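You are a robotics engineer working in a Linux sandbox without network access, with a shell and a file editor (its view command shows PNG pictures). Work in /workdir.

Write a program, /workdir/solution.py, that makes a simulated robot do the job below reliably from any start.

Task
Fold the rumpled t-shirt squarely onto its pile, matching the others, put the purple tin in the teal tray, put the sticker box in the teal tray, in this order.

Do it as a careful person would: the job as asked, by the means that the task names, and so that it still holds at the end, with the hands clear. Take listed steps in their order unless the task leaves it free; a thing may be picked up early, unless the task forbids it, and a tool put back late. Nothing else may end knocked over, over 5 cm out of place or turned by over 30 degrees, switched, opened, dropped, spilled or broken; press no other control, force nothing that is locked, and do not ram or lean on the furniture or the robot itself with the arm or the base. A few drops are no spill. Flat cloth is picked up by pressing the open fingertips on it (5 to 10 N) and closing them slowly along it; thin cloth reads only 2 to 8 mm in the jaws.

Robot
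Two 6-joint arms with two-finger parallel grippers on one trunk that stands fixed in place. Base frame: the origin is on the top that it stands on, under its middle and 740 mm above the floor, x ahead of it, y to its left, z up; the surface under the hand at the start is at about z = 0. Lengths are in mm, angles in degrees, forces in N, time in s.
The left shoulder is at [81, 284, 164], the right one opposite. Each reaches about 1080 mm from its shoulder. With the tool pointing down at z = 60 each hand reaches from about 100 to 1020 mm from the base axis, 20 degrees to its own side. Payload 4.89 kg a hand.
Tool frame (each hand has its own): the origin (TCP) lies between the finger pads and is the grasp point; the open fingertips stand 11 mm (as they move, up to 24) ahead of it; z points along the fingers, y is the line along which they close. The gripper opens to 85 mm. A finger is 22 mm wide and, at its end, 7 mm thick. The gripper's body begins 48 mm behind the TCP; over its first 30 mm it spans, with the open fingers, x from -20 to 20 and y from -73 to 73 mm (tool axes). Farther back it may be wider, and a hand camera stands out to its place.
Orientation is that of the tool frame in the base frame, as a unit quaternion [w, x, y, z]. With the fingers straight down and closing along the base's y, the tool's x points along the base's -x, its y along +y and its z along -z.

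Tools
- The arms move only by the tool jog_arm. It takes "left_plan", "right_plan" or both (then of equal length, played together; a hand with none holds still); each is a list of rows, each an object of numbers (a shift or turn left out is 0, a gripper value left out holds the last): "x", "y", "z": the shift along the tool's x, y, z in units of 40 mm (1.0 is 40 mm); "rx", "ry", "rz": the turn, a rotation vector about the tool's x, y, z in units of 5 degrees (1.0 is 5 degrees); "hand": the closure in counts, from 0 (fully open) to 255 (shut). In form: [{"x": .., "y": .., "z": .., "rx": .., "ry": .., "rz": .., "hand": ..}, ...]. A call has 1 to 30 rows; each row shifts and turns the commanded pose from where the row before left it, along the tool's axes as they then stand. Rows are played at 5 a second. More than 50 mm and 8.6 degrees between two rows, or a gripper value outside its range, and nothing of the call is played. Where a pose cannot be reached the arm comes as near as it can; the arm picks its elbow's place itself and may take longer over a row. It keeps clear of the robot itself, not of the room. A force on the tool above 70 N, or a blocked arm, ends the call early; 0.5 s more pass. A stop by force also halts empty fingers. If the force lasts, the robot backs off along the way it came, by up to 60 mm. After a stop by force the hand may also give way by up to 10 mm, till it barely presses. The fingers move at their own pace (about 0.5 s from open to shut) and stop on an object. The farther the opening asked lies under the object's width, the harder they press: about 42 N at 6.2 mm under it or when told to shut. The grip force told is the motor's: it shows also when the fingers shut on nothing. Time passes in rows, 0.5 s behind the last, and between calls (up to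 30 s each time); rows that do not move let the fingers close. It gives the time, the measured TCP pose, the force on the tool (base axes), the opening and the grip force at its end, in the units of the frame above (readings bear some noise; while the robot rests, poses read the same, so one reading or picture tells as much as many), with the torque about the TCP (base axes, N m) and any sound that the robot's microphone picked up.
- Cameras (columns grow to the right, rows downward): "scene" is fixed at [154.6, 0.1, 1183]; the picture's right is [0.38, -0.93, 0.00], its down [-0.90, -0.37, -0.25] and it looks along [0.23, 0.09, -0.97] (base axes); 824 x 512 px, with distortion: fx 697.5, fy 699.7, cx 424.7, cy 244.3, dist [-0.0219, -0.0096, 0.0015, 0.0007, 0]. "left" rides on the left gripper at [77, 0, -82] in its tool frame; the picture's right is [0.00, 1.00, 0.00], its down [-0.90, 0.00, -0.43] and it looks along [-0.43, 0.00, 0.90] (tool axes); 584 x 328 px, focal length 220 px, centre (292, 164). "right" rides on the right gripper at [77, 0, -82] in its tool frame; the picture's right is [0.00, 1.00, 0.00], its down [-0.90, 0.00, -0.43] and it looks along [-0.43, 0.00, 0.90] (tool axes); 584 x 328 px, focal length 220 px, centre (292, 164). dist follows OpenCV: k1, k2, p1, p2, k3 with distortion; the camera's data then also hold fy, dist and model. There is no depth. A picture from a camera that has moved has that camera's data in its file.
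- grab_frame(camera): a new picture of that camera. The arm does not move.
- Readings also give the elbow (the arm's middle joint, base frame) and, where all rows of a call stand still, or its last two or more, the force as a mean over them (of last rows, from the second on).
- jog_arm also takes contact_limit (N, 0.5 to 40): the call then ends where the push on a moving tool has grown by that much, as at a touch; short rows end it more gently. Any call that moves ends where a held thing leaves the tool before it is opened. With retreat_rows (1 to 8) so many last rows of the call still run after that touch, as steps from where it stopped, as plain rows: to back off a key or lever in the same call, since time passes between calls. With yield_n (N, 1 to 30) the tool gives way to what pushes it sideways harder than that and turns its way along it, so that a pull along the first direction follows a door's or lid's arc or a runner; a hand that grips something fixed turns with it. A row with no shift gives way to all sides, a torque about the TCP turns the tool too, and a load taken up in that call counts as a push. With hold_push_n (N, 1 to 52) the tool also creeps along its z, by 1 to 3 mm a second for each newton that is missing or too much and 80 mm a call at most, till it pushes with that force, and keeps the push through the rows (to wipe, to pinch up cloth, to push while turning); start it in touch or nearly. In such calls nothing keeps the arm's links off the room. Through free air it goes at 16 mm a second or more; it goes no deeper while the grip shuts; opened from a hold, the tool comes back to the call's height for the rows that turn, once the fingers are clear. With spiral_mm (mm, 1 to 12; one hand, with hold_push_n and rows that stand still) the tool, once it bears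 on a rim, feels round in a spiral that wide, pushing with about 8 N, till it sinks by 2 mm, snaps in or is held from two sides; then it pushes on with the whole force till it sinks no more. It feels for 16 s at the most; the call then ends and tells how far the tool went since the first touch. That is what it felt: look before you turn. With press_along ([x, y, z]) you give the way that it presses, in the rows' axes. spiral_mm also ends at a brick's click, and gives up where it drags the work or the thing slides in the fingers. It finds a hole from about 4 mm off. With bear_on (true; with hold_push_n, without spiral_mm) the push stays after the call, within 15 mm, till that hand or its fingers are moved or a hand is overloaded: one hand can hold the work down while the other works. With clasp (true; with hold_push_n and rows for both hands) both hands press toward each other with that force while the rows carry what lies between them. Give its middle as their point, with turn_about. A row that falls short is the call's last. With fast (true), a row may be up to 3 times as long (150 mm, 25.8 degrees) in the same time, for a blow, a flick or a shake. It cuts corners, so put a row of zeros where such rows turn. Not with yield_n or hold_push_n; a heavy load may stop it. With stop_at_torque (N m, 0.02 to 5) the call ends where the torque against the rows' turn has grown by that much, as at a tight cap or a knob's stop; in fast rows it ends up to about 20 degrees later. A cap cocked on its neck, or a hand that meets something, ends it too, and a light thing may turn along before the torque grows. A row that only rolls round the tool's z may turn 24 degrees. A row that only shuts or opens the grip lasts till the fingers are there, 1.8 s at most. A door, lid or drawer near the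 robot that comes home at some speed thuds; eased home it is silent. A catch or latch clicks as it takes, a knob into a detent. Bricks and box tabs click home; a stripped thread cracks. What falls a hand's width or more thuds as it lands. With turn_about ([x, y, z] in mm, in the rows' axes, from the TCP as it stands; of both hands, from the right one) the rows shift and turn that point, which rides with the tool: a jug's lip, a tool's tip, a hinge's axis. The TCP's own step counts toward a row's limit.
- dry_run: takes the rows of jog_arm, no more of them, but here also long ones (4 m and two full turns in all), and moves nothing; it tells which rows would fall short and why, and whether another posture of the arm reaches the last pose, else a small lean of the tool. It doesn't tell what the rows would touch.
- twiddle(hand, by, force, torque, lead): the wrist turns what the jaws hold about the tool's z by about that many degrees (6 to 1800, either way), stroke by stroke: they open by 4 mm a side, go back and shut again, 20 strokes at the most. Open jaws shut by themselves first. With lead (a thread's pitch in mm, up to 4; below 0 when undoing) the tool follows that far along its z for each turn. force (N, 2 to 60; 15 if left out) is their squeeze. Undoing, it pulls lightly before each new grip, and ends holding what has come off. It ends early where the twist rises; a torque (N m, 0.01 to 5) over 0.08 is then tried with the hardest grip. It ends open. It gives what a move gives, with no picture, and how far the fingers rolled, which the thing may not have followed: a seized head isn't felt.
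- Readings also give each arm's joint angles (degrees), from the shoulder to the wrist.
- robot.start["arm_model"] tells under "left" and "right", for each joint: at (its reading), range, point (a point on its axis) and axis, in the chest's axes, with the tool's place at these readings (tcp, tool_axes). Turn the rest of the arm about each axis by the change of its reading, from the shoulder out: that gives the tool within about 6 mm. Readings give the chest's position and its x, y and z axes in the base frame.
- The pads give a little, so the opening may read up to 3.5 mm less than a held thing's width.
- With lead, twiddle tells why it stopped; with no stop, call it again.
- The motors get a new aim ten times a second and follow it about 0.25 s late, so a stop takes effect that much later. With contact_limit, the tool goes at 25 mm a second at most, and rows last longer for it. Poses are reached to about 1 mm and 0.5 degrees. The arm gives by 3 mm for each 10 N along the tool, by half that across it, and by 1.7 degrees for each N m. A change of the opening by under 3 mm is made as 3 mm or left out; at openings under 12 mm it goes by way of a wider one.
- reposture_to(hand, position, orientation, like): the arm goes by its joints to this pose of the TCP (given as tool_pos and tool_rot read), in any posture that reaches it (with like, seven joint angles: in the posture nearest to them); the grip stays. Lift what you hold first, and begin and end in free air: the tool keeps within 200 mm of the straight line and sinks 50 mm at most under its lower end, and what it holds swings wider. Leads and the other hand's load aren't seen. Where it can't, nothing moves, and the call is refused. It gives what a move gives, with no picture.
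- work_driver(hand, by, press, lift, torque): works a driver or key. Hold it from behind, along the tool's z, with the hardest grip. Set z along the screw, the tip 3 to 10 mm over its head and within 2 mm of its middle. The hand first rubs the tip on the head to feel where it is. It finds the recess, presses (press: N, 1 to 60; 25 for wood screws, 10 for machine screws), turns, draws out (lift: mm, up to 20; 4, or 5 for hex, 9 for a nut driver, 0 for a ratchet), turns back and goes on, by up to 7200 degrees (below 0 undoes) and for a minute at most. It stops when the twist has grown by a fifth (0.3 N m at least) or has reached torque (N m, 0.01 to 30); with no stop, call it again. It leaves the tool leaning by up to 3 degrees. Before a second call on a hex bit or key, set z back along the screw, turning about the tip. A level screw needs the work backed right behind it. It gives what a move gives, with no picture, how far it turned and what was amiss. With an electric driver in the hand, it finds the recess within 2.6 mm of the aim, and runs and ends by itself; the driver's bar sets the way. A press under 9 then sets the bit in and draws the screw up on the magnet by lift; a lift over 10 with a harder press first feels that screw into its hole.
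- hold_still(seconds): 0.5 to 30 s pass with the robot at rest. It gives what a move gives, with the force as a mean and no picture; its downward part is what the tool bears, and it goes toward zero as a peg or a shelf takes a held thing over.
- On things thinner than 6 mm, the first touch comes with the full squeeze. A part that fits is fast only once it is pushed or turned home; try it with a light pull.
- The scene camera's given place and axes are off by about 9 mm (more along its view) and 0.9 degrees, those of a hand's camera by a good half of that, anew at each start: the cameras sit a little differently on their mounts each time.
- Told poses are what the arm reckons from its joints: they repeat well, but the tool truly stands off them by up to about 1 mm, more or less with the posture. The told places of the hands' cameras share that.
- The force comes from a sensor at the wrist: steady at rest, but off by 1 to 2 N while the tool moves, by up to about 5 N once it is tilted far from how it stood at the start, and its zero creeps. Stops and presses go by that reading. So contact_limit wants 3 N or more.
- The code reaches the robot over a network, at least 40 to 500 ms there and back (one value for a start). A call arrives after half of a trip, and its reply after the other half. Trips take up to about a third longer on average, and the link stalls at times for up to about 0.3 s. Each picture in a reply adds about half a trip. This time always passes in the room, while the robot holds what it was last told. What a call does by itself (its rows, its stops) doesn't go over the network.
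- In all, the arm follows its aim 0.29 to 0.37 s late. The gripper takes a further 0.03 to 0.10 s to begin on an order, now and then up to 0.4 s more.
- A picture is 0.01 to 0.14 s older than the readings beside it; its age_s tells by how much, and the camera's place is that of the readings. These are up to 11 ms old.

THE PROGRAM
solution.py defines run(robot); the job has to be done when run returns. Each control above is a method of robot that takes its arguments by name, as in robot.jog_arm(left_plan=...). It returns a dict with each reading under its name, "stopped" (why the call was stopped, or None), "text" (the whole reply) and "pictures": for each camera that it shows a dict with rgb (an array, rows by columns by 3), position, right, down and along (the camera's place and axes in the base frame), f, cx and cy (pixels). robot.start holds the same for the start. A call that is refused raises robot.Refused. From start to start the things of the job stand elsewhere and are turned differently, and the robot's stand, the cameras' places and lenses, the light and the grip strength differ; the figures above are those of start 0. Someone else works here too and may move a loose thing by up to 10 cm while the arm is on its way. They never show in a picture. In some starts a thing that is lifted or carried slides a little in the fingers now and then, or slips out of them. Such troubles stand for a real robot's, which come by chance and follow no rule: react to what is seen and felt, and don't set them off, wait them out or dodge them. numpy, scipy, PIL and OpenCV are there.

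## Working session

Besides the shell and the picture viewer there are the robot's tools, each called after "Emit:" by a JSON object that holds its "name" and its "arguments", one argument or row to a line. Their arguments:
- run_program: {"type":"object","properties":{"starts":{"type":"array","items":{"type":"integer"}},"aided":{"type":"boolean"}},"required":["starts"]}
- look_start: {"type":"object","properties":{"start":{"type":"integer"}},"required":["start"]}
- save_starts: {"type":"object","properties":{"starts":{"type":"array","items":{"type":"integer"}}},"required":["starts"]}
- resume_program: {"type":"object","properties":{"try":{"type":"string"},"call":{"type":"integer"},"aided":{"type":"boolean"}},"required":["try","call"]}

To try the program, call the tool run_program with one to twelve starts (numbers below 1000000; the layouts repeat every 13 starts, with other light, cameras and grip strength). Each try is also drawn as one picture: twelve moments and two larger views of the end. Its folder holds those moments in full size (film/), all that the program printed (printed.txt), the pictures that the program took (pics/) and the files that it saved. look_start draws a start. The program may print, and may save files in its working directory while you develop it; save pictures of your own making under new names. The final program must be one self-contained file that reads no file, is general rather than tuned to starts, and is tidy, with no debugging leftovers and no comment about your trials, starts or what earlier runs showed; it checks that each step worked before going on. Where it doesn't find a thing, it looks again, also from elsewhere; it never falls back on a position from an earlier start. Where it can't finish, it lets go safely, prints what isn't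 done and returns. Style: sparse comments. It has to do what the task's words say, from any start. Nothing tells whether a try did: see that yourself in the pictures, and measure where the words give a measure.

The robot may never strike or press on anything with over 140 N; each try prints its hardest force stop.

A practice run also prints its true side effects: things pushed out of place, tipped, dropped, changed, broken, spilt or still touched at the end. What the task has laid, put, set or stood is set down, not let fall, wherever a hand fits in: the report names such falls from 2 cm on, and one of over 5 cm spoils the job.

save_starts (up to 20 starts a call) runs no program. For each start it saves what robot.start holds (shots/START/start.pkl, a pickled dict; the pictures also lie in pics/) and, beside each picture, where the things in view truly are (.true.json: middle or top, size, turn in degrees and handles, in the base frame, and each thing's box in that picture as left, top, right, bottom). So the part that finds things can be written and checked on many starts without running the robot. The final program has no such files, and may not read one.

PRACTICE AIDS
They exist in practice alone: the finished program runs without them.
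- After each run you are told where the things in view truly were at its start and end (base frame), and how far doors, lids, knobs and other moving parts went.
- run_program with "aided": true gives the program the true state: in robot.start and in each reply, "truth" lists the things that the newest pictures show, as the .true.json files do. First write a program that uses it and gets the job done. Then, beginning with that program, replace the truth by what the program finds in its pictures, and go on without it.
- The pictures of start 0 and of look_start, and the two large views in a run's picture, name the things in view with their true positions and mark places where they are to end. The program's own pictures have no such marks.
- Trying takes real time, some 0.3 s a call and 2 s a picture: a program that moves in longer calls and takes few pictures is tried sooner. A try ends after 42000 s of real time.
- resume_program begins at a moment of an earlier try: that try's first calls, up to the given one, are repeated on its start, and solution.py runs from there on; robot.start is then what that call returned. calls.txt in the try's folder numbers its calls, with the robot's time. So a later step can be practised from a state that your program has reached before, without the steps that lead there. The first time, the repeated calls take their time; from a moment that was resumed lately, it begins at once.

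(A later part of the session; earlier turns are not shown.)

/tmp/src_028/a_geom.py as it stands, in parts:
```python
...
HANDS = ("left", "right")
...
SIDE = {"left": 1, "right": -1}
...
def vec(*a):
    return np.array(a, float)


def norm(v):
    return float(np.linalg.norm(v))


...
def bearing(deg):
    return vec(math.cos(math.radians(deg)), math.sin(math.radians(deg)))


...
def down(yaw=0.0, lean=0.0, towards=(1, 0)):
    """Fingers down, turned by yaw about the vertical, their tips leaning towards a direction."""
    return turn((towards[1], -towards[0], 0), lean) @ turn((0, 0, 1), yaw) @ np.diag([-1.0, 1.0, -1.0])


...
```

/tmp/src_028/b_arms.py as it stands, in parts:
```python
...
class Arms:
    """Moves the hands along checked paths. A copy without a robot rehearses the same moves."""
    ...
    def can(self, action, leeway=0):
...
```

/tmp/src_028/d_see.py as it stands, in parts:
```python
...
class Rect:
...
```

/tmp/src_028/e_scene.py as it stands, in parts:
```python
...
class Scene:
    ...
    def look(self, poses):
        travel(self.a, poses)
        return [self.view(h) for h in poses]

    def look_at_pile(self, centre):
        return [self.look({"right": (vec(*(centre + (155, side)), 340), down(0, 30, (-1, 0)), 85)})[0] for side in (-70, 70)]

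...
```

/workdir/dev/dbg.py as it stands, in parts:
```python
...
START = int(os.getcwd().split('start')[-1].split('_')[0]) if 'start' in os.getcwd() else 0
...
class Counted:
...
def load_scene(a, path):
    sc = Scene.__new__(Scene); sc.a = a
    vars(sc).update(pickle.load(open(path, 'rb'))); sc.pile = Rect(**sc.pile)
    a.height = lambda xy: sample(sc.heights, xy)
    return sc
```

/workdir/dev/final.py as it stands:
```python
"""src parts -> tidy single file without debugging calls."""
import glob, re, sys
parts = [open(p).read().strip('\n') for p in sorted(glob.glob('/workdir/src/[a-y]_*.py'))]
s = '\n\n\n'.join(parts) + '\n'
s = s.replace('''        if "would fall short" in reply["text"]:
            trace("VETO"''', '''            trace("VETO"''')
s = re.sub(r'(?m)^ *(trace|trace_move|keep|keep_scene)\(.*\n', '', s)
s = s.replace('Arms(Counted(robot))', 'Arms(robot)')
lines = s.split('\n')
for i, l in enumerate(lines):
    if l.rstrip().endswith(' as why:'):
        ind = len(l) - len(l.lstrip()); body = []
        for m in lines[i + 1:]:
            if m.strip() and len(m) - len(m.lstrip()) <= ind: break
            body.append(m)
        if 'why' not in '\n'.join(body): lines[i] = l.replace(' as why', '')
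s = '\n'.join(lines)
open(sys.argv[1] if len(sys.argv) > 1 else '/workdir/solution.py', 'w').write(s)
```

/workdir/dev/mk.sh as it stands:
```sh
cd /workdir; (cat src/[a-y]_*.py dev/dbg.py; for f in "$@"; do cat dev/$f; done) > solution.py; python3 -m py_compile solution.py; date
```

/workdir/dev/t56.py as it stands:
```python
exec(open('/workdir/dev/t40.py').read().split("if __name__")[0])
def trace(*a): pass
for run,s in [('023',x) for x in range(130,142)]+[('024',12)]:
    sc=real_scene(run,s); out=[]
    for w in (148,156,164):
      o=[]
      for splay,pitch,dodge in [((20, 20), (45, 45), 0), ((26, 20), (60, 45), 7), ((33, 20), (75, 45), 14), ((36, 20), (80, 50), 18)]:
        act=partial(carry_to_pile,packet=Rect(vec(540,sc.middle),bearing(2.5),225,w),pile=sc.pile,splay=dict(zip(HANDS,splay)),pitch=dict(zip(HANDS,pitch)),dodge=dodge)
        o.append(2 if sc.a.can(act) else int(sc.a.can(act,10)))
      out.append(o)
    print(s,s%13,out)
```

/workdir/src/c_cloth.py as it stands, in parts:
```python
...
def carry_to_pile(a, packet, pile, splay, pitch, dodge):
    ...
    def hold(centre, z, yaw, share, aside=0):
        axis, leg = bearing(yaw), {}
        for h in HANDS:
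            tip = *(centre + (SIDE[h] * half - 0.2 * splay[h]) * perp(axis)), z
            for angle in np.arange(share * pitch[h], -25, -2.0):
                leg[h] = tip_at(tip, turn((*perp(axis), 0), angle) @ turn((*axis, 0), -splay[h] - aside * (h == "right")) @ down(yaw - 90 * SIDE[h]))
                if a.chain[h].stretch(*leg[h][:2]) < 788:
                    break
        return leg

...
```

View /workdir/pics/v.png

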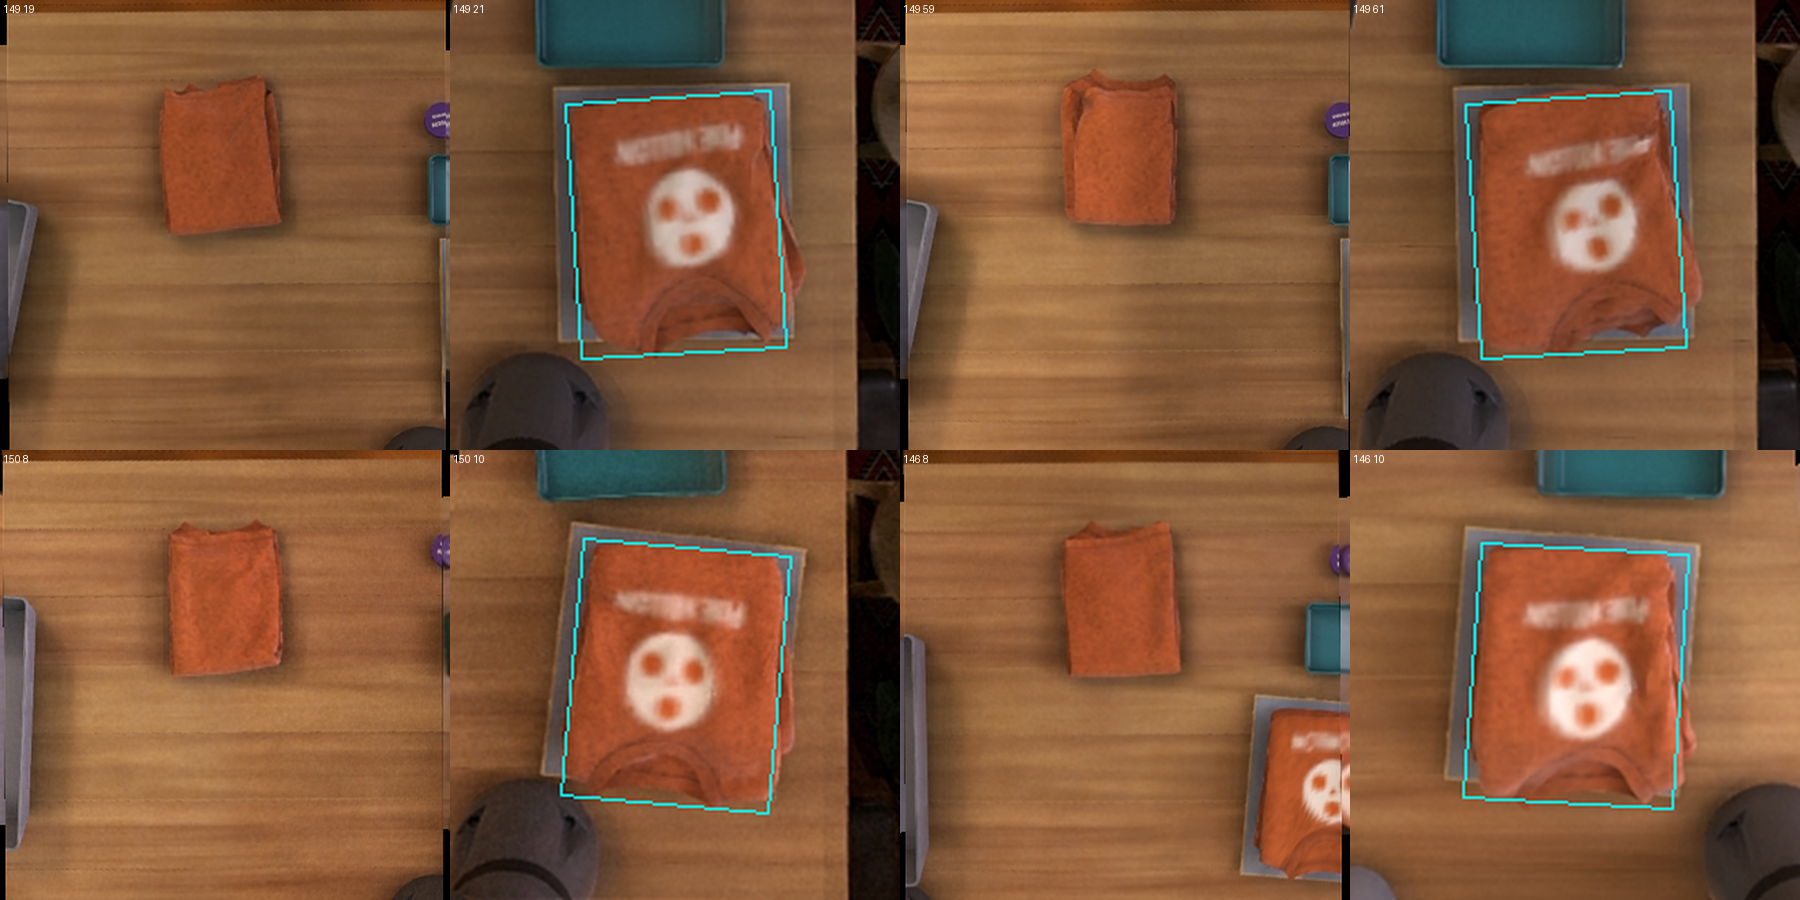

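View /workdir/runs/030_start149/film.png

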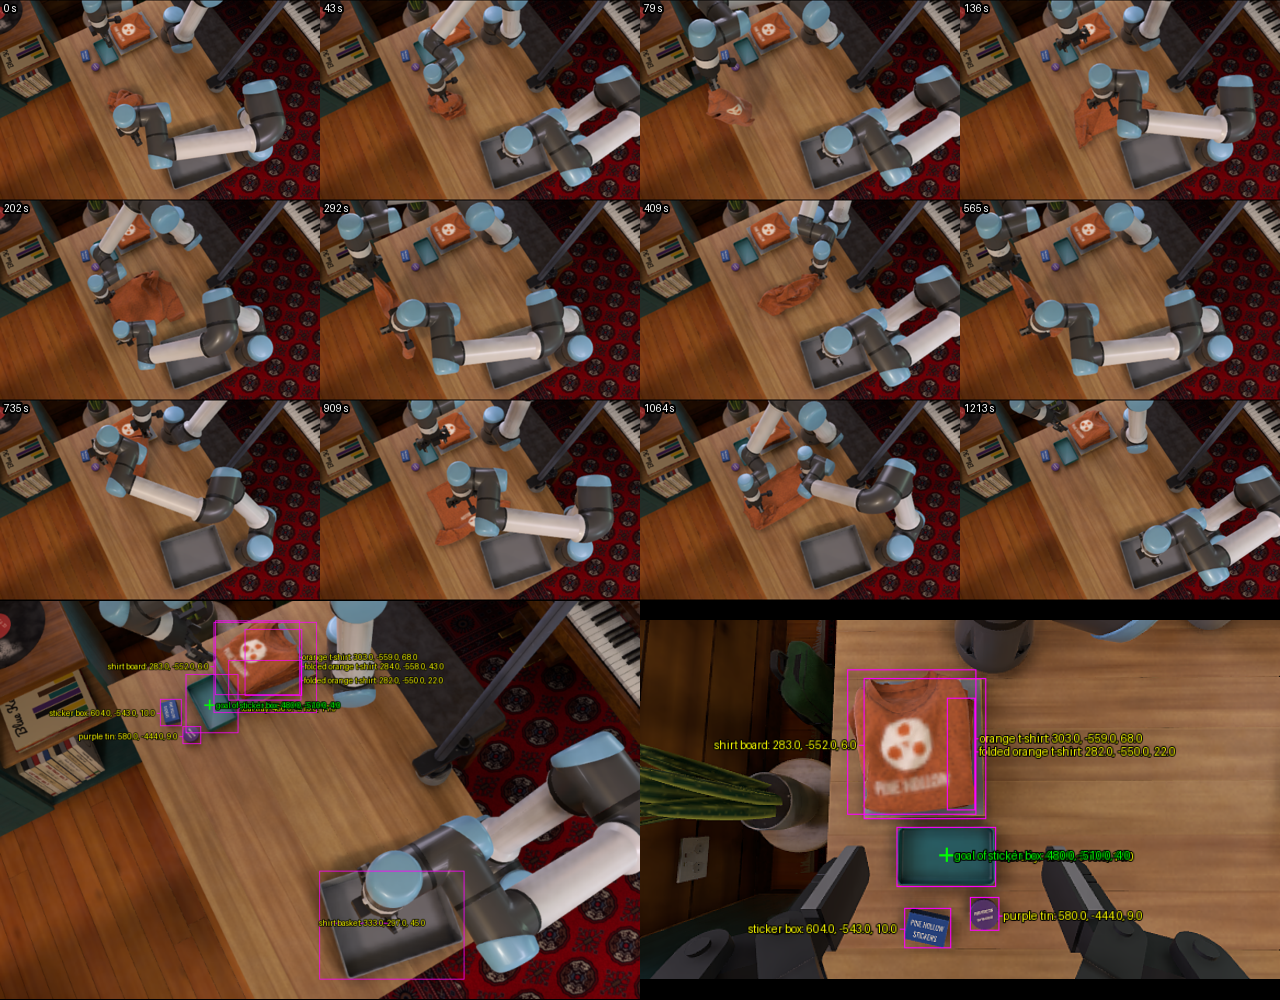

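```bash
cd /workdir && cat > dev/t57.py <<'E'
import glob,re,ast,pickle,numpy as np,sys
np.set_printoptions(precision=0,suppress=True)
for d in sorted(glob.glob('/workdir/runs/02[25679]_start*')+glob.glob('/workdir/runs/03*_start*')):
    try: L=open(d+'/log.txt').read().split('\n')
    except: continue
    for i,l in enumerate(L):
        if "'hold_push_n': 9.5" in l and ('n=8' in l or 'n=9' in l or 'n=7' in l):
            rows=[]
            for j in range(i-2,min(i+14,len(L)-1)):
                m=re.search(r'l (\[[^\]]*\]).*\| r (\[[^\]]*\])',L[j]); 
                if not m:
                    m2=re.search(r'r (\[[^\]]*\]).*\| l (\[[^\]]*\])',L[j])
                    if not m2: continue
                    pr,pl=map(ast.literal_eval,m2.groups())
                else: pl,pr=map(ast.literal_eval,m.groups())
                t=re.match(r'\s*(\[\[.*\]\]) (\[[^\]]*\])',L[j+1])
                if not t: continue
                pl,pr=np.array(pl,float),np.array(pr,float); c=np.array(ast.literal_eval(t.group(1)),float); n=np.array(ast.literal_eval(t.group(2)),float)
                u=(pl-pr)[:2]; u/=np.linalg.norm(u); mid=(pl+pr)[:2]/2
                rows.append((round(pl[2]-pr[2]),round((c[:2,:2].mean(0)-mid)@u),round((n[:2]-mid)@u)))
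            p=[x for x in L[i:i+60] if x.startswith('PILE')]
            if len(rows)>=7: print(d[14:],'(dz,hem,neck) table',rows[0],'lift',rows[2],'over',rows[5],'laid',rows[6],p[0][38:92] if p else '')
E
python3 dev/t57.py
```

```text
025_start137 (dz,hem,neck) table (-1, -15, 7) lift (-4, -35, -1) over (-12, -39, 4) laid (3, -26, 9)  [[-1.0, 2.0], [15.0, 14.0]] bulge [4, 8] aside -7 log
026_start131 (dz,hem,neck) table (0, 7, 1) lift (0, -18, -12) over (0, -16, -13) laid (0, -7, -1)  [[-0.0, -2.0], [-1.0, 4.0]] bulge [6, 7] aside -1 log
027_start131 (dz,hem,neck) table (-1, 6, 1) lift (-1, -14, 4) over (-4, -17, -1) laid (-4, -8, 7)  [[-0.0, -5.0], [-8.0, 8.0]] bulge [1, 9] aside 2 logo
029_start137 (dz,hem,neck) table (0, -5, -4) lift (-5, -5, 0) over (-14, -18, 1) laid (-2, 2, 10)  [[2.0, 6.0], [4.0, 8.0]] bulge [6, 6] aside -7 logo 4
030_start149 (dz,hem,neck) table (2, 3, -15) lift (-3, -20, -17) over (-12, -28, -15) laid (-10, -23, -23)  [[3.0, -2.0], [2.0, 19.0]] bulge [2, 14] aside -12 lo
```

```bash
cd /workdir && cp src/c_cloth.py /tmp/c_cloth_030.py && sed -i 's|(SIDE\[h\] \* half - 0.2 \* splay\[h\]) \* perp(axis)|(SIDE[h] * half - 0.2 * splay[h] + 0.4 * max(aside, 0)) * perp(axis)|' src/c_cloth.py && grep -n "0.4 \* max" src/c_cloth.py && sed -i 's/for w in (148,156,164)/for w in (150,172,186)/' dev/t56.py && python3 dev/t56.py; python3 dev/t57.py >/dev/null; grep -E "^PILE" runs/023_start13[67]/log.txt runs/022_start12[34]/log.txt | cut -c1-140
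```

```text
130:            tip = *(centre + (SIDE[h] * half - 0.2 * splay[h] + 0.4 * max(aside, 0)) * perp(axis)), z
130 0 [[2, 2, 2, 1], [2, 2, 2, 2], [2, 2, 2, 2]]
131 1 [[2, 2, 2, 1], [2, 2, 2, 2], [2, 2, 2, 2]]
132 2 [[2, 2, 2, 1], [2, 2, 2, 2], [2, 2, 2, 2]]
133 3 [[2, 2, 2, 1], [2, 2, 2, 2], [2, 2, 2, 2]]
134 4 [[2, 2, 2, 1], [2, 2, 2, 2], [2, 2, 2, 2]]
135 5 [[2, 2, 2, 1], [2, 2, 2, 2], [2, 2, 2, 2]]
136 6 [[0, 0, 2, 1], [0, 1, 2, 2], [0, 1, 2, 2]]
137 7 [[0, 0, 2, 1], [0, 0, 2, 2], [0, 0, 1, 1]]
138 8 [[2, 2, 2, 1], [2, 2, 2, 2], [2, 2, 2, 2]]
139 9 [[2, 2, 2, 1], [2, 2, 2, 2], [2, 2, 2, 2]]
140 10 [[2, 2, 2, 1], [2, 2, 2, 2], [2, 2, 2, 2]]
141 11 [[2, 2, 2, 1], [2, 2, 2, 2], [2, 2, 2, 2]]
12 12 [[2, 2, 2, 1], [2, 2, 2, 2], [2, 2, 2, 2]]
runs/023_start136/log.txt:PILE over [[far, left], [near, right]] [[-0.0, 11.0], [5.0, -3.0]] bulge [9, 5] aside 21 logo 4516 [-13.74023909  
runs/023_start136/log.txt:PILE over [[far, left], [near, right]] [[2.0, -2.0], [3.0, 0.0]] bulge [5, 5] aside 8 logo 4560 [-8.10081824  7.89
runs/022_start124/log.txt:PILE over [[far, left], [near, right]] [[1.0, 27.0], [14.0, 14.0]] bulge [9, 10] aside 5 logo 4420 [-8.5211062   5
runs/022_start124/log.txt:PILE over [[far, left], [near, right]] [[6.0, 10.0], [21.0, 23.0]] bulge [4, 9] aside -4 logo 4000 [-12.76031023  
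```

```bash
cd /workdir && sed -i 's|0.4 \* max(aside, 0)|0.25 * max(aside, 0)|' src/c_cloth.py && sed -i "s/for w in (150,172,186)/for w in (150,172,186,198)/; s/for run,s in .*/for run,s in [('023',136),('023',137),('028',149),('028',150)]:/" dev/t56.py && python3 dev/t56.py; diff /tmp/src_028/ src/
```

```text
136 6 [[0, 0, 2, 1], [0, 1, 2, 2], [0, 1, 2, 2], [0, 1, 2, 1]]
137 7 [[0, 0, 2, 1], [0, 0, 2, 2], [0, 0, 1, 1], [0, 0, 1, 1]]
149 6 [[0, 0, 2, 1], [0, 0, 2, 2], [0, 1, 2, 2], [0, 1, 2, 1]]
150 7 [[0, 0, 2, 1], [0, 0, 2, 2], [0, 0, 2, 1], [0, 0, 1, 1]]
diff /tmp/src_028/c_cloth.py src/c_cloth.py
113c113,120
<     a.move(*legs)
---
>     try:
>         a.move(*legs)
>     except Trouble:
>         if all(map(a.holds, moves)):
>             raise
>         a.move({h: tip_at((*p, z + 12), down(yaw)) for h, (p, q, yaw) in moves.items()})
>         release(a, moves)
>         raise Missed("the cloth slipped out of a hand")
118c125
<     half, length, bite = packet.width / 2 - 17, packet.length, 17
---
>     half, length, bite = max(packet.width / 2 - 17, 65), packet.length, 17
123c130
<             tip = *(centre + (SIDE[h] * half - 0.2 * splay[h]) * perp(axis)), z
---
>             tip = *(centre + (SIDE[h] * half - 0.2 * splay[h] + 0.25 * max(aside, 0)) * perp(axis)), z
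diff /tmp/src_028/f_shirt.py src/f_shirt.py
50a51,55
>     def rolled(self, hem):
>         """Whether the shirt has rolled about its length, so that the sleeves lie above and below the body."""
>         shoulders = self.outline[self.depths(hem) > 0.75 * self.depths(hem).max()]
>         return np.ptp(shoulders @ unit(hem[1] - hem[0])) < 285
> 
diff /tmp/src_028/g_unfold.py src/g_unfold.py
105a106,107
>             elif hem and stage == "hemmed" and shirt.away_from(hem)[0] > 0.9 and shirt.rolled(hem):
>                 stage, ends = "drawn", drag_by_tip(scene, shirt, hem[attempt % 2])
diff /tmp/src_028/h_fold.py src/h_fold.py
19c19
<     yaw = {near: -60 * side if by_shoulder else 0, far: 0}  # keeps the hand's camera off the shoulder
---
>     yaw = {near: -168 * side if by_shoulder else 0, far: 0}  # keeps the hand's camera off the shoulder
57c57,68
< def fold_hem(scene, shirt, strip):
---
> def measure_strip(scene, axis):
>     """The shirt with both sides folded in, and its rectangle along the middle line."""
>     shirt, strip = measure(scene, axis)
>     along, left, right = strip.edges(shirt.points).T
>     strip = Rect.along(shirt.points, unit(strip.axis + np.polyfit(along, (left + right) / 2, 1)[0] * perp(strip.axis)))
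>     trace("STRIP", round(heading(strip.axis), 1), round(strip.width))
>     if strip.width > scene.pile.width + 16 or np.median(left - right) < scene.pile.width - 33 or shirt.area < 0.84 * strip.length * strip.width:
>         raise Trouble("the sides are not folded squarely")
>     return shirt, strip
> 
> 
> def fold_hem(scene, shirt, strip, bite):
64c75
<         x = local[np.abs(local[:, 1] - y) < 10, 0].min() + 9
---
>         x = local[np.abs(local[:, 1] - y) < 10, 0].min() + bite
80,86c91,95
<     shirt, strip = measure(scene, body.axis)
<     along, left, right = strip.edges(shirt.points).T
<     strip = Rect.along(shirt.points, unit(strip.axis + np.polyfit(along, (left + right) / 2, 1)[0] * perp(strip.axis)))
<     trace("STRIP", round(heading(strip.axis), 1), round(strip.width))
<     if strip.width > pile.width + 16 or np.median(left - right) < pile.width - 26 or shirt.area < 0.84 * strip.length * strip.width:
<         raise Trouble("the sides are not folded squarely")
<     fold_hem(scene, shirt, strip)
---
>     for bite in (9, 18, 26):
>         shirt, strip = measure_strip(scene, body.axis)
>         with suppress(Missed):
>             fold_hem(scene, shirt, strip, bite)
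>             break
```

```bash
cd /workdir && cat > dev/e20.py <<'E'


def run(robot):
    a = Arms(Counted(robot))
    scene = load_scene(a, f'/workdir/runs/{ {6: "028_start149", 7: "028_start150", 9: "028_start152"}[START % 13] }/scene.pkl')
    scene.look({h: (vec(450, min(scene.middle, 120) + SIDE[h] * 145, 440), down(-90 * SIDE[h]), 85) for h in HANDS})
    scene.look_at_pile(scene.pile.centre)
    for w in (150, 172, 186, 198):
        out = []
        for splay, pitch, dodge in [((20, 20), (45, 45), 0), ((26, 20), (60, 45), 7), ((33, 20), (75, 45), 14), ((36, 20), (80, 50), 18)]:
            act = partial(carry_to_pile, packet=Rect(vec(535, scene.middle), bearing(2.5), 225, w), pile=scene.pile, splay=dict(zip(HANDS, splay)), pitch=dict(zip(HANDS, pitch)), dodge=dodge)
            out.append(2 if a.can(act) else int(a.can(act, 10)))
        print(w, out)
E
sh dev/mk.sh e20.py
```

```text
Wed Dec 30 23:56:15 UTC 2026
```

Emit:
{"name": "run_program", "arguments": {
  "starts": [149,150,152],
  "aided": true
}}

```text
start 149: the program ran to its end; ended at 26 s after 23 calls; force stops 0; side effects: none; picture: runs/031_start149/film.png
truly, at the start (base frame, mm): orange t-shirt middle [518.0, -141.0, 32.0], its own corners (two of the hem, then the upper outer ends) [[439.0, -145.0, 1.0], [511.0, -136.0, 1.0], [567.0, -239.0, 1.0], [463.0, -64.0, 1.0]], the middle of its top edge [602.0, -163.0, 5.0], 20% lying open; purple tin middle [580.0, -444.0, 9.0], turned 102.0 degrees; tee tray top [480.0, -510.0, 4.0], turned 90.0 degrees; sticker box middle [604.0, -543.0, 10.0], turned 78.0 degrees; teal tray middle [480.0, -510.0, 11.0], turned 90.0 degrees; folded orange t-shirt middle [282.0, -557.0, 43.0], turned 92.0 degrees; folded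 orange t-shirt middle [282.0, -550.0, 22.0], turned 90.0 degrees; shirt board middle [283.0, -552.0, 6.0], turned 91.0 degrees; shirt basket middle [333.0, 297.0, 45.0], turned 169.0 degrees
truly, at the end (base frame, mm): orange t-shirt middle [518.0, -141.0, 32.0], its own corners (two of the hem, then the upper outer ends) [[439.0, -145.0, 1.0], [511.0, -136.0, 1.0], [567.0, -239.0, 1.0], [463.0, -64.0, 1.0]], the middle of its top edge [602.0, -163.0, 5.0], 20% lying open; purple tin middle [580.0, -444.0, 9.0], turned 102.0 degrees; tee tray top [480.0, -510.0, 4.0], turned 90.0 degrees; sticker box middle [604.0, -543.0, 10.0], turned 78.0 degrees; teal tray middle [480.0, -510.0, 11.0], turned 90.0 degrees; folded orange t-shirt middle [282.0, -557.0, 43.0], turned 92.0 degrees; folded orange t-shirt middle [282.0, -550.0, 22.0], turned 90.0 degrees; shirt board middle [283.0, -552.0, 6.0], turned 91.0 degrees; shirt basket middle [333.0, 297.0, 45.0], turned 169.0 degrees
150 [0, 0, 2, 0]
172 [0, 0, 2, 0]
186 [0, 1, 2, 0]
198 [0, 1, 2, 0]

start 150: the program ran to its end; ended at 24 s after 21 calls; force stops 0; side effects: none; picture: runs/031_start150/film.png
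truly, at the start (base frame, mm): orange t-shirt middle [512.0, -159.0, 32.0], its own corners (two of the hem, then the upper outer ends) [[591.0, -154.0, 1.0], [519.0, -163.0, 1.0], [463.0, -61.0, 1.0], [567.0, -236.0, 1.0]], the middle of its top edge [428.0, -137.0, 5.0], 20% lying open; purple tin middle [607.0, -438.0, 9.0], turned 81.0 degrees; tee tray top [476.0, -519.0, 4.0], turned 93.0 degrees; sticker box middle [576.0, -555.0, 10.0], turned 90.0 degrees; teal tray middle [476.0, -519.0, 11.0], turned 93.0 degrees; folded orange t-shirt middle [258.0, -566.0, 43.0], turned 84.0 degrees; folded orange t-shirt middle [260.0, -553.0, 22.0], turned 81.0 degrees; shirt board middle [260.0, -562.0, 6.0], turned 83.0 degrees; shirt basket middle [379.0, 293.0, 45.0], turned 178.0 degrees
truly, at the end (base frame, mm): orange t-shirt middle [512.0, -159.0, 32.0], its own corners (two of the hem, then the upper outer ends) [[591.0, -154.0, 1.0], [519.0, -163.0, 1.0], [463.0, -61.0, 1.0], [567.0, -236.0, 1.0]], the middle of its top edge [428.0, -137.0, 5.0], 20% lying open; purple tin middle [607.0, -438.0, 9.0], turned 81.0 degrees; tee tray top [476.0, -519.0, 4.0], turned 93.0 degrees; sticker box middle [576.0, -555.0, 10.0], turned 90.0 degrees; teal tray middle [476.0, -519.0, 11.0], turned 93.0 degrees; folded orange t-shirt middle [258.0, -566.0, 43.0], turned 84.0 degrees; folded orange t-shirt middle [260.0, -553.0, 22.0], turned 81.0 degrees; shirt board middle [260.0, -562.0, 6.0], turned 83.0 degrees; shirt basket middle [379.0, 293.0, 45.0], turned 178.0 degrees
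150 [0, 0, 2, 0]
172 [0, 0, 2, 0]
186 [0, 0, 2, 0]
198 [0, 0, 1, 0]

start 152: the program ran to its end; ended at 30 s after 27 calls; force stops 0; side effects: none; picture: runs/031_start152/film.png
truly, at the start (base frame, mm): orange t-shirt middle [518.0, 109.0, 32.0], its own corners (two of the hem, then the upper outer ends) [[439.0, 105.0, 1.0], [511.0, 114.0, 1.0], [567.0, 11.0, 1.0], [463.0, 186.0, 1.0]], the middle of its top edge [602.0, 87.0, 5.0], 20% lying open; purple tin middle [602.0, -181.0, 9.0], turned 94.0 degrees; tee tray top [478.0, -168.0, 4.0], turned 88.0 degrees; sticker box middle [597.0, -303.0, 10.0], turned 96.0 degrees; teal tray middle [478.0, -168.0, 11.0], turned 88.0 degrees; folded orange t-shirt middle [247.0, -180.0, 43.0], turned 73.0 degrees; shirt basket middle [377.0, 538.0, 45.0], turned 177.0 degrees; folded orange t-shirt middle [252.0, -174.0, 22.0], turned 70.0 degrees; shirt board middle [250.0, -176.0, 6.0], turned 71.0 degrees
truly, at the end (base frame, mm): orange t-shirt middle [518.0, 109.0, 32.0], its own corners (two of the hem, then the upper outer ends) [[439.0, 105.0, 1.0], [511.0, 114.0, 1.0], [567.0, 11.0, 1.0], [463.0, 186.0, 1.0]], the middle of its top edge [602.0, 87.0, 5.0], 20% lying open; purple tin middle [602.0, -181.0, 9.0], turned 94.0 degrees; tee tray top [478.0, -168.0, 4.0], turned 88.0 degrees; sticker box middle [597.0, -303.0, 10.0], turned 96.0 degrees; folded orange t-shirt middle [247.0, -180.0, 43.0], turned 73.0 degrees; teal tray middle [478.0, -168.0, 11.0], turned 88.0 degrees; folded orange t-shirt middle [252.0, -174.0, 22.0], turned 70.0 degrees; shirt board middle [250.0, -176.0, 6.0], turned 71.0 degrees
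150 [2, 2, 2, 1]
172 [2, 2, 2, 2]
186 [2, 2, 2, 2]
198 [2, 2, 2, 2]
```

```bash
cd /workdir && python3 dev/final.py && python3 -m py_compile solution.py && grep -nE "trace|keep\(|ii\(|Counted|truth|open\(|pickle|PATIENCE =" solution.py; wc -l solution.py; cp solution.py dev/final_032.py; cp -r src /tmp/src_032; md5sum solution.py
```

```text
20:PATIENCE = 2200  # seconds to spend on the shirt
73:    return math.degrees(math.acos(np.clip((np.trace(R.T @ S) - 1) / 2, -1, 1)))
1302 solution.py
5bed893651bfa3987a10dc366f4b554b  solution.py
```

Emit:
{"name": "run_program", "arguments": {
  "starts": [154,155,156,157,158,159,160,161,162,163,164,165]
}}

```text
start 154: the program ran to its end; ended at 455 s after 268 calls; force stops 0; side effects: none; picture: runs/032_start154/film.png
truly, at the start (base frame, mm): orange t-shirt middle [512.0, 91.0, 32.0], its own corners (two of the hem, then the upper outer ends) [[591.0, 95.0, 1.0], [519.0, 86.0, 1.0], [463.0, 189.0, 1.0], [567.0, 14.0, 1.0]], the middle of its top edge [428.0, 113.0, 5.0], 20% lying open; purple tin middle [575.0, -197.0, 9.0], turned 99.0 degrees; tee tray top [477.0, -271.0, 4.0], turned 93.0 degrees; sticker box middle [603.0, -309.0, 10.0], turned 101.0 degrees; teal tray middle [477.0, -271.0, 11.0], turned 93.0 degrees; folded orange t-shirt middle [259.0, -259.0, 43.0], turned 86.0 degrees; folded orange t-shirt middle [260.0, -247.0, 22.0], turned 84.0 degrees; shirt basket middle [337.0, 545.0, 45.0], turned -175.0 degrees; shirt board middle [260.0, -254.0, 6.0], turned 85.0 degrees
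truly, at the end (base frame, mm): orange t-shirt middle [280.0, -253.0, 70.0], its own corners (two of the hem, then the upper outer ends) [[217.0, -320.0, 57.0], [204.0, -203.0, 63.0], [249.0, -172.0, 78.0], [221.0, -298.0, 60.0]], the middle of its top edge [157.0, -227.0, 55.0], 29% lying open; purple tin middle [474.0, -227.0, 13.0], turned 129.0 degrees; tee tray top [477.0, -271.0, 4.0], turned 93.0 degrees; sticker box middle [479.0, -310.0, 14.0], turned 93.0 degrees; teal tray middle [477.0, -271.0, 11.0], turned 93.0 degrees; folded orange t-shirt middle [259.0, -259.0, 43.0], turned 86.0 degrees; folded orange t-shirt middle [260.0, -247.0, 22.0], turned 84.0 degrees; shirt board middle [260.0, -254.0, 6.0], turned 85.0 degrees

start 155: the program ran to its end; ended at 452 s after 291 calls; force stops 0; side effects: none; picture: runs/032_start155/film.png
truly, at the start (base frame, mm): orange t-shirt middle [518.0, 59.0, 32.0], its own corners (two of the hem, then the upper outer ends) [[439.0, 55.0, 1.0], [511.0, 64.0, 1.0], [567.0, -39.0, 1.0], [463.0, 136.0, 1.0]], the middle of its top edge [602.0, 37.0, 5.0], 20% lying open; purple tin middle [582.0, -223.0, 9.0], turned 88.0 degrees; tee tray top [453.0, -322.0, 4.0], turned 89.0 degrees; sticker box middle [552.0, -348.0, 10.0], turned 90.0 degrees; teal tray middle [453.0, -322.0, 11.0], turned 89.0 degrees; shirt basket middle [337.0, 531.0, 45.0], turned 178.0 degrees; folded orange t-shirt middle [236.0, -240.0, 43.0], turned 86.0 degrees; folded orange t-shirt middle [237.0, -228.0, 22.0], turned 84.0 degrees; shirt board middle [237.0, -235.0, 6.0], turned 85.0 degrees
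truly, at the end (base frame, mm): orange t-shirt middle [260.0, -242.0, 68.0], its own corners (two of the hem, then the upper outer ends) [[166.0, -277.0, 62.0], [199.0, -192.0, 66.0], [208.0, -182.0, 64.0], [232.0, -292.0, 66.0]], the middle of its top edge [143.0, -229.0, 55.0], 26% lying open; purple tin middle [454.0, -278.0, 13.0], turned 88.0 degrees; tee tray top [453.0, -322.0, 4.0], turned 89.0 degrees; sticker box middle [453.0, -359.0, 14.0], turned 90.0 degrees; teal tray middle [453.0, -322.0, 11.0], turned 89.0 degrees; folded orange t-shirt middle [236.0, -240.0, 43.0], turned 86.0 degrees; folded orange t-shirt middle [238.0, -228.0, 22.0], turned 84.0 degrees; shirt board middle [237.0, -235.0, 6.0], turned 85.0 degrees

start 156: the program ran to its end; ended at 425 s after 269 calls; force stops 0; side effects: none; picture: runs/032_start156/film.png
truly, at the start (base frame, mm): orange t-shirt middle [518.0, 59.0, 32.0], its own corners (two of the hem, then the upper outer ends) [[439.0, 55.0, 1.0], [511.0, 64.0, 1.0], [567.0, -39.0, 1.0], [463.0, 136.0, 1.0]], the middle of its top edge [602.0, 37.0, 5.0], 20% lying open; purple tin middle [596.0, -245.0, 9.0], turned 76.0 degrees; tee tray top [482.0, -266.0, 4.0], turned 88.0 degrees; sticker box middle [592.0, -350.0, 10.0], turned 119.0 degrees; teal tray middle [482.0, -266.0, 11.0], turned 88.0 degrees; shirt basket middle [378.0, 538.0, 45.0], turned 180.0 degrees
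truly, at the end (base frame, mm): orange t-shirt middle [273.0, -296.0, 69.0], its own corners (two of the hem, then the upper outer ends) [[200.0, -366.0, 59.0], [192.0, -246.0, 61.0], [240.0, -250.0, 73.0], [240.0, -362.0, 71.0]], the middle of its top edge [158.0, -318.0, 55.0], 27% lying open; purple tin middle [482.0, -223.0, 13.0], turned 77.0 degrees; tee tray top [482.0, -266.0, 4.0], turned 88.0 degrees; sticker box middle [482.0, -306.0, 14.0], turned 90.0 degrees; teal tray middle [482.0, -266.0, 11.0], turned 88.0 degrees; folded orange t-shirt middle [259.0, -294.0, 43.0], turned 96.0 degrees; folded orange t-shirt middle [257.0, -289.0, 22.0], turned 93.0 degrees; shirt board middle [260.0, -289.0, 6.0], turned 95.0 degrees

start 157: the program ran to its end; ended at 459 s after 340 calls; force stops 0; side effects: none; picture: runs/032_start157/film.png
truly, at the start (base frame, mm): orange t-shirt middle [512.0, 41.0, 32.0], its own corners (two of the hem, then the upper outer ends) [[591.0, 45.0, 1.0], [519.0, 36.0, 1.0], [463.0, 139.0, 1.0], [567.0, -36.0, 1.0]], the middle of its top edge [428.0, 63.0, 5.0], 20% lying open; purple tin middle [583.0, -261.0, 9.0], turned 79.0 degrees; tee tray top [482.0, -303.0, 4.0], turned 90.0 degrees; sticker box middle [574.0, -354.0, 10.0], turned 89.0 degrees; teal tray middle [482.0, -303.0, 11.0], turned 90.0 degrees
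truly, at the end (base frame, mm): orange t-shirt middle [284.0, -274.0, 70.0], its own corners (two of the hem, then the upper outer ends) [[177.0, -350.0, 51.0], [236.0, -219.0, 66.0], [237.0, -311.0, 76.0], [244.0, -243.0, 76.0]], the middle of its top edge [160.0, -251.0, 55.0], 29% lying open; purple tin middle [481.0, -259.0, 13.0], turned 81.0 degrees; tee tray top [482.0, -303.0, 4.0], turned 90.0 degrees; sticker box middle [482.0, -339.0, 14.0], turned 90.0 degrees; teal tray middle [482.0, -303.0, 11.0], turned 90.0 degrees; folded orange t-shirt middle [264.0, -269.0, 43.0], turned 81.0 degrees; folded orange t-shirt middle [267.0, -256.0, 22.0], turned 78.0 degrees; shirt board middle [266.0, -264.0, 6.0], turned 79.0 degrees

start 158: the program ran to its end; ended at 462 s after 313 calls; force stops 0; side effects: none; picture: runs/032_start158/film.png
truly, at the start (base frame, mm): orange t-shirt middle [518.0, 109.0, 32.0], its own corners (two of the hem, then the upper outer ends) [[439.0, 105.0, 1.0], [511.0, 114.0, 1.0], [567.0, 11.0, 1.0], [463.0, 186.0, 1.0]], the middle of its top edge [602.0, 87.0, 5.0], 20% lying open; purple tin middle [590.0, -181.0, 9.0], turned 72.0 degrees; tee tray top [480.0, -260.0, 4.0], turned 90.0 degrees; sticker box middle [581.0, -296.0, 10.0], turned 102.0 degrees; teal tray middle [480.0, -260.0, 11.0], turned 90.0 degrees; shirt basket middle [356.0, 553.0, 45.0], turned -169.0 degrees; folded orange t-shirt middle [270.0, -281.0, 43.0], turned 96.0 degrees; folded orange t-shirt middle [268.0, -276.0, 22.0], turned 93.0 degrees
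truly, at the end (base frame, mm): orange t-shirt middle [299.0, -282.0, 68.0], its own corners (two of the hem, then the upper outer ends) [[223.0, -359.0, 58.0], [239.0, -257.0, 55.0], [240.0, -309.0, 78.0], [290.0, -335.0, 75.0]], the middle of its top edge [178.0, -294.0, 55.0], 28% lying open; purple tin middle [481.0, -215.0, 13.0], turned 72.0 degrees; tee tray top [480.0, -260.0, 4.0], turned 90.0 degrees; sticker box middle [482.0, -296.0, 14.0], turned 90.0 degrees; teal tray middle [480.0, -260.0, 11.0], turned 90.0 degrees; folded orange t-shirt middle [270.0, -281.0, 43.0], turned 96.0 degrees; folded orange t-shirt middle [268.0, -276.0, 22.0], turned 93.0 degrees; shirt board middle [271.0, -276.0, 6.0], turned 95.0 degrees

start 159: the program ran to its end; ended at 479 s after 286 calls; force stops 0; side effects: none; picture: runs/032_start159/film.png
truly, at the start (base frame, mm): orange t-shirt middle [512.0, 41.0, 32.0], its own corners (two of the hem, then the upper outer ends) [[591.0, 45.0, 1.0], [519.0, 36.0, 1.0], [463.0, 139.0, 1.0], [567.0, -36.0, 1.0]], the middle of its top edge [428.0, 63.0, 5.0], 20% lying open; purple tin middle [598.0, -255.0, 9.0], turned 102.0 degrees; tee tray top [483.0, -280.0, 4.0], turned 89.0 degrees; sticker box middle [587.0, -357.0, 10.0], turned 95.0 degrees; teal tray middle [483.0, -280.0, 11.0], turned 89.0 degrees; shirt basket middle [329.0, 488.0, 45.0], turned -179.0 degrees; folded orange t-shirt middle [264.0, -226.0, 43.0], turned 86.0 degrees; folded orange t-shirt middle [266.0, -214.0, 22.0], turned 84.0 degrees
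truly, at the end (base frame, mm): orange t-shirt middle [280.0, -229.0, 69.0], its own corners (two of the hem, then the upper outer ends) [[204.0, -264.0, 58.0], [213.0, -178.0, 68.0], [261.0, -180.0, 70.0], [268.0, -278.0, 66.0]], the middle of its top edge [155.0, -230.0, 55.0], 28% lying open; purple tin middle [483.0, -236.0, 13.0], turned 101.0 degrees; tee tray top [483.0, -280.0, 4.0], turned 89.0 degrees; sticker box middle [482.0, -317.0, 14.0], turned 90.0 degrees; teal tray middle [483.0, -280.0, 11.0], turned 89.0 degrees; folded orange t-shirt middle [264.0, -226.0, 43.0], turned 86.0 degrees; folded orange t-shirt middle [266.0, -214.0, 22.0], turned 84.0 degrees; shirt board middle [265.0, -221.0, 6.0], turned 85.0 degrees

start 160: the program ran to its end; ended at 536 s after 320 calls; force stops 0; side effects: none; picture: runs/032_start160/film.png
truly, at the start (base frame, mm): orange t-shirt middle [518.0, 59.0, 32.0], its own corners (two of the hem, then the upper outer ends) [[439.0, 55.0, 1.0], [511.0, 64.0, 1.0], [567.0, -39.0, 1.0], [463.0, 136.0, 1.0]], the middle of its top edge [602.0, 37.0, 5.0], 20% lying open; purple tin middle [606.0, -232.0, 9.0], turned 83.0 degrees; tee tray top [480.0, -310.0, 4.0], turned 90.0 degrees; sticker box middle [573.0, -350.0, 10.0], turned 90.0 degrees; teal tray middle [480.0, -310.0, 11.0], turned 90.0 degrees; folded orange t-shirt middle [267.0, -251.0, 43.0], turned 96.0 degrees; folded orange t-shirt middle [265.0, -246.0, 22.0], turned 93.0 degrees; shirt board middle [268.0, -245.0, 6.0], turned 95.0 degrees; shirt basket middle [386.0, 534.0, 45.0], turned -179.0 degrees
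truly, at the end (base frame, mm): orange t-shirt middle [286.0, -243.0, 68.0], its own corners (two of the hem, then the upper outer ends) [[196.0, -296.0, 64.0], [211.0, -203.0, 66.0], [233.0, -188.0, 67.0], [238.0, -215.0, 63.0]], the middle of its top edge [167.0, -247.0, 55.0], 26% lying open; purple tin middle [478.0, -266.0, 13.0], turned 82.0 degrees; tee tray top [480.0, -310.0, 4.0], turned 90.0 degrees; sticker box middle [480.0, -346.0, 14.0], turned 90.0 degrees; teal tray middle [480.0, -310.0, 11.0], turned 90.0 degrees; folded orange t-shirt middle [268.0, -251.0, 43.0], turned 96.0 degrees; folded orange t-shirt middle [265.0, -246.0, 22.0], turned 93.0 degrees; shirt board middle [268.0, -245.0, 6.0], turned 95.0 degrees

start 161: the program ran to its end; ended at 403 s after 264 calls; force stops 0; side effects: none; picture: runs/032_start161/film.png
truly, at the start (base frame, mm): orange t-shirt middle [518.0, 59.0, 32.0], its own corners (two of the hem, then the upper outer ends) [[439.0, 55.0, 1.0], [511.0, 64.0, 1.0], [567.0, -39.0, 1.0], [463.0, 136.0, 1.0]], the middle of its top edge [602.0, 37.0, 5.0], 20% lying open; purple tin middle [610.0, -241.0, 9.0], turned 86.0 degrees; tee tray top [474.0, -305.0, 4.0], turned 90.0 degrees; sticker box middle [587.0, -339.0, 10.0], turned 89.0 degrees; teal tray middle [474.0, -305.0, 11.0], turned 90.0 degrees; folded orange t-shirt middle [260.0, -241.0, 43.0], turned 86.0 degrees; shirt basket middle [327.0, 500.0, 45.0], turned -168.0 degrees; folded orange t-shirt middle [262.0, -229.0, 22.0], turned 83.0 degrees; shirt board middle [261.0, -236.0, 6.0], turned 85.0 degrees
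truly, at the end (base frame, mm): orange t-shirt middle [274.0, -243.0, 70.0], its own corners (two of the hem, then the upper outer ends) [[186.0, -296.0, 63.0], [206.0, -209.0, 65.0], [256.0, -183.0, 75.0], [256.0, -265.0, 69.0]], the middle of its top edge [157.0, -234.0, 55.0], 27% lying open; purple tin middle [472.0, -261.0, 13.0], turned 86.0 degrees; tee tray top [474.0, -305.0, 4.0], turned 91.0 degrees; sticker box middle [472.0, -343.0, 14.0], turned 89.0 degrees; teal tray middle [474.0, -305.0, 11.0], turned 91.0 degrees; folded orange t-shirt middle [260.0, -241.0, 43.0], turned 86.0 degrees; folded orange t-shirt middle [262.0, -229.0, 22.0], turned 83.0 degrees; shirt board middle [261.0, -236.0, 6.0], turned 85.0 degrees

start 162: the program ran to its end; ended at 873 s after 483 calls; force stops 0; side effects: none; picture: runs/032_start162/film.png
truly, at the start (base frame, mm): orange t-shirt middle [518.0, -141.0, 32.0], its own corners (two of the hem, then the upper outer ends) [[439.0, -145.0, 1.0], [511.0, -136.0, 1.0], [567.0, -239.0, 1.0], [463.0, -64.0, 1.0]], the middle of its top edge [602.0, -163.0, 5.0], 20% lying open; purple tin middle [580.0, -444.0, 9.0], turned 102.0 degrees; tee tray top [480.0, -510.0, 4.0], turned 90.0 degrees; sticker box middle [604.0, -543.0, 10.0], turned 78.0 degrees; teal tray middle [480.0, -510.0, 11.0], turned 90.0 degrees; shirt basket middle [333.0, 297.0, 45.0], turned 169.0 degrees; folded orange t-shirt middle [282.0, -557.0, 43.0], turned 92.0 degrees; folded orange t-shirt middle [282.0, -550.0, 22.0], turned 90.0 degrees; shirt board middle [283.0, -552.0, 6.0], turned 91.0 degrees
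truly, at the end (base frame, mm): orange t-shirt middle [302.0, -556.0, 69.0], its own corners (two of the hem, then the upper outer ends) [[225.0, -613.0, 58.0], [226.0, -513.0, 56.0], [295.0, -520.0, 64.0], [270.0, -564.0, 62.0]], the middle of its top edge [185.0, -558.0, 55.0], 28% lying open; purple tin middle [479.0, -466.0, 13.0], turned 148.0 degrees; tee tray top [480.0, -510.0, 4.0], turned 90.0 degrees; sticker box middle [480.0, -548.0, 14.0], turned 90.0 degrees; teal tray middle [480.0, -510.0, 11.0], turned 90.0 degrees; folded orange t-shirt middle [287.0, -554.0, 43.0], turned 90.0 degrees; folded orange t-shirt middle [282.0, -549.0, 22.0], turned 90.0 degrees; shirt board middle [283.0, -552.0, 6.0], turned 91.0 degrees; shirt basket middle [333.0, 297.0, 45.0], turned 169.0 degrees

start 163: the program ran to its end; ended at 542 s after 311 calls; force stops 0; side effects: none; picture: runs/032_start163/film.png
truly, at the start (base frame, mm): orange t-shirt middle [512.0, -159.0, 32.0], its own corners (two of the hem, then the upper outer ends) [[591.0, -154.0, 1.0], [519.0, -163.0, 1.0], [463.0, -61.0, 1.0], [567.0, -236.0, 1.0]], the middle of its top edge [428.0, -137.0, 5.0], 20% lying open; purple tin middle [607.0, -438.0, 9.0], turned 81.0 degrees; tee tray top [476.0, -519.0, 4.0], turned 93.0 degrees; sticker box middle [576.0, -555.0, 10.0], turned 90.0 degrees; teal tray middle [476.0, -519.0, 11.0], turned 93.0 degrees; shirt basket middle [379.0, 293.0, 45.0], turned 178.0 degrees; folded orange t-shirt middle [258.0, -566.0, 43.0], turned 84.0 degrees; folded orange t-shirt middle [260.0, -553.0, 22.0], turned 81.0 degrees; shirt board middle [260.0, -562.0, 6.0], turned 83.0 degrees
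truly, at the end (base frame, mm): orange t-shirt middle [272.0, -568.0, 68.0], its own corners (two of the hem, then the upper outer ends) [[197.0, -597.0, 71.0], [200.0, -524.0, 65.0], [233.0, -509.0, 63.0], [245.0, -603.0, 62.0]], the middle of its top edge [155.0, -555.0, 55.0], 26% lying open; purple tin middle [474.0, -475.0, 13.0], turned 81.0 degrees; tee tray top [477.0, -519.0, 4.0], turned 93.0 degrees; sticker box middle [478.0, -556.0, 14.0], turned 93.0 degrees; teal tray middle [477.0, -519.0, 11.0], turned 93.0 degrees; folded orange t-shirt middle [258.0, -566.0, 43.0], turned 84.0 degrees; folded orange t-shirt middle [260.0, -553.0, 22.0], turned 81.0 degrees; shirt board middle [260.0, -562.0, 6.0], turned 83.0 degrees; shirt basket middle [379.0, 293.0, 45.0], turned 178.0 degrees

start 164: the program ran to its end; ended at 565 s after 345 calls; force stops 0; side effects: none; picture: runs/032_start164/film.png
truly, at the start (base frame, mm): orange t-shirt middle [512.0, 91.0, 32.0], its own corners (two of the hem, then the upper outer ends) [[591.0, 95.0, 1.0], [519.0, 86.0, 1.0], [463.0, 189.0, 1.0], [567.0, 14.0, 1.0]], the middle of its top edge [428.0, 113.0, 5.0], 20% lying open; purple tin middle [576.0, -217.0, 9.0], turned 86.0 degrees; tee tray top [480.0, -260.0, 4.0], turned 90.0 degrees; sticker box middle [574.0, -305.0, 10.0], turned 83.0 degrees; teal tray middle [480.0, -260.0, 11.0], turned 90.0 degrees; folded orange t-shirt middle [275.0, -311.0, 43.0], turned 96.0 degrees; folded orange t-shirt middle [273.0, -307.0, 22.0], turned 94.0 degrees; shirt basket middle [314.0, 567.0, 45.0], turned -172.0 degrees; shirt board middle [276.0, -306.0, 6.0], turned 95.0 degrees
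truly, at the end (base frame, mm): orange t-shirt middle [300.0, -308.0, 69.0], its own corners (two of the hem, then the upper outer ends) [[205.0, -362.0, 60.0], [227.0, -276.0, 68.0], [281.0, -367.0, 72.0], [259.0, -282.0, 70.0]], the middle of its top edge [188.0, -327.0, 55.0], 26% lying open; purple tin middle [481.0, -217.0, 13.0], turned 131.0 degrees; tee tray top [480.0, -260.0, 4.0], turned 90.0 degrees; sticker box middle [483.0, -299.0, 14.0], turned 90.0 degrees; teal tray middle [480.0, -260.0, 11.0], turned 90.0 degrees; folded orange t-shirt middle [275.0, -311.0, 43.0], turned 96.0 degrees; folded orange t-shirt middle [273.0, -307.0, 22.0], turned 94.0 degrees; shirt board middle [276.0, -306.0, 6.0], turned 95.0 degrees

start 165: the program ran to its end; ended at 545 s after 304 calls; force stops 0; side effects: none; picture: runs/032_start165/film.png
truly, at the start (base frame, mm): orange t-shirt middle [518.0, 109.0, 32.0], its own corners (two of the hem, then the upper outer ends) [[439.0, 105.0, 1.0], [511.0, 114.0, 1.0], [567.0, 11.0, 1.0], [463.0, 186.0, 1.0]], the middle of its top edge [602.0, 87.0, 5.0], 20% lying open; purple tin middle [602.0, -181.0, 9.0], turned 94.0 degrees; tee tray top [478.0, -168.0, 4.0], turned 88.0 degrees; sticker box middle [597.0, -303.0, 10.0], turned 96.0 degrees; teal tray middle [478.0, -168.0, 11.0], turned 88.0 degrees; shirt basket middle [377.0, 538.0, 45.0], turned 177.0 degrees; folded orange t-shirt middle [247.0, -180.0, 43.0], turned 73.0 degrees; folded orange t-shirt middle [252.0, -174.0, 22.0], turned 70.0 degrees; shirt board middle [250.0, -176.0, 6.0], turned 71.0 degrees
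truly, at the end (base frame, mm): orange t-shirt middle [267.0, -183.0, 69.0], its own corners (two of the hem, then the upper outer ends) [[164.0, -214.0, 59.0], [204.0, -120.0, 63.0], [246.0, -104.0, 69.0], [221.0, -210.0, 75.0]], the middle of its top edge [147.0, -165.0, 55.0], 27% lying open; purple tin middle [477.0, -123.0, 13.0], turned 95.0 degrees; tee tray top [478.0, -168.0, 4.0], turned 89.0 degrees; sticker box middle [477.0, -205.0, 14.0], turned 91.0 degrees; teal tray middle [478.0, -168.0, 11.0], turned 89.0 degrees; folded orange t-shirt middle [248.0, -181.0, 43.0], turned 73.0 degrees; folded orange t-shirt middle [252.0, -174.0, 22.0], turned 70.0 degrees; shirt board middle [250.0, -176.0, 6.0], turned 71.0 degrees
```

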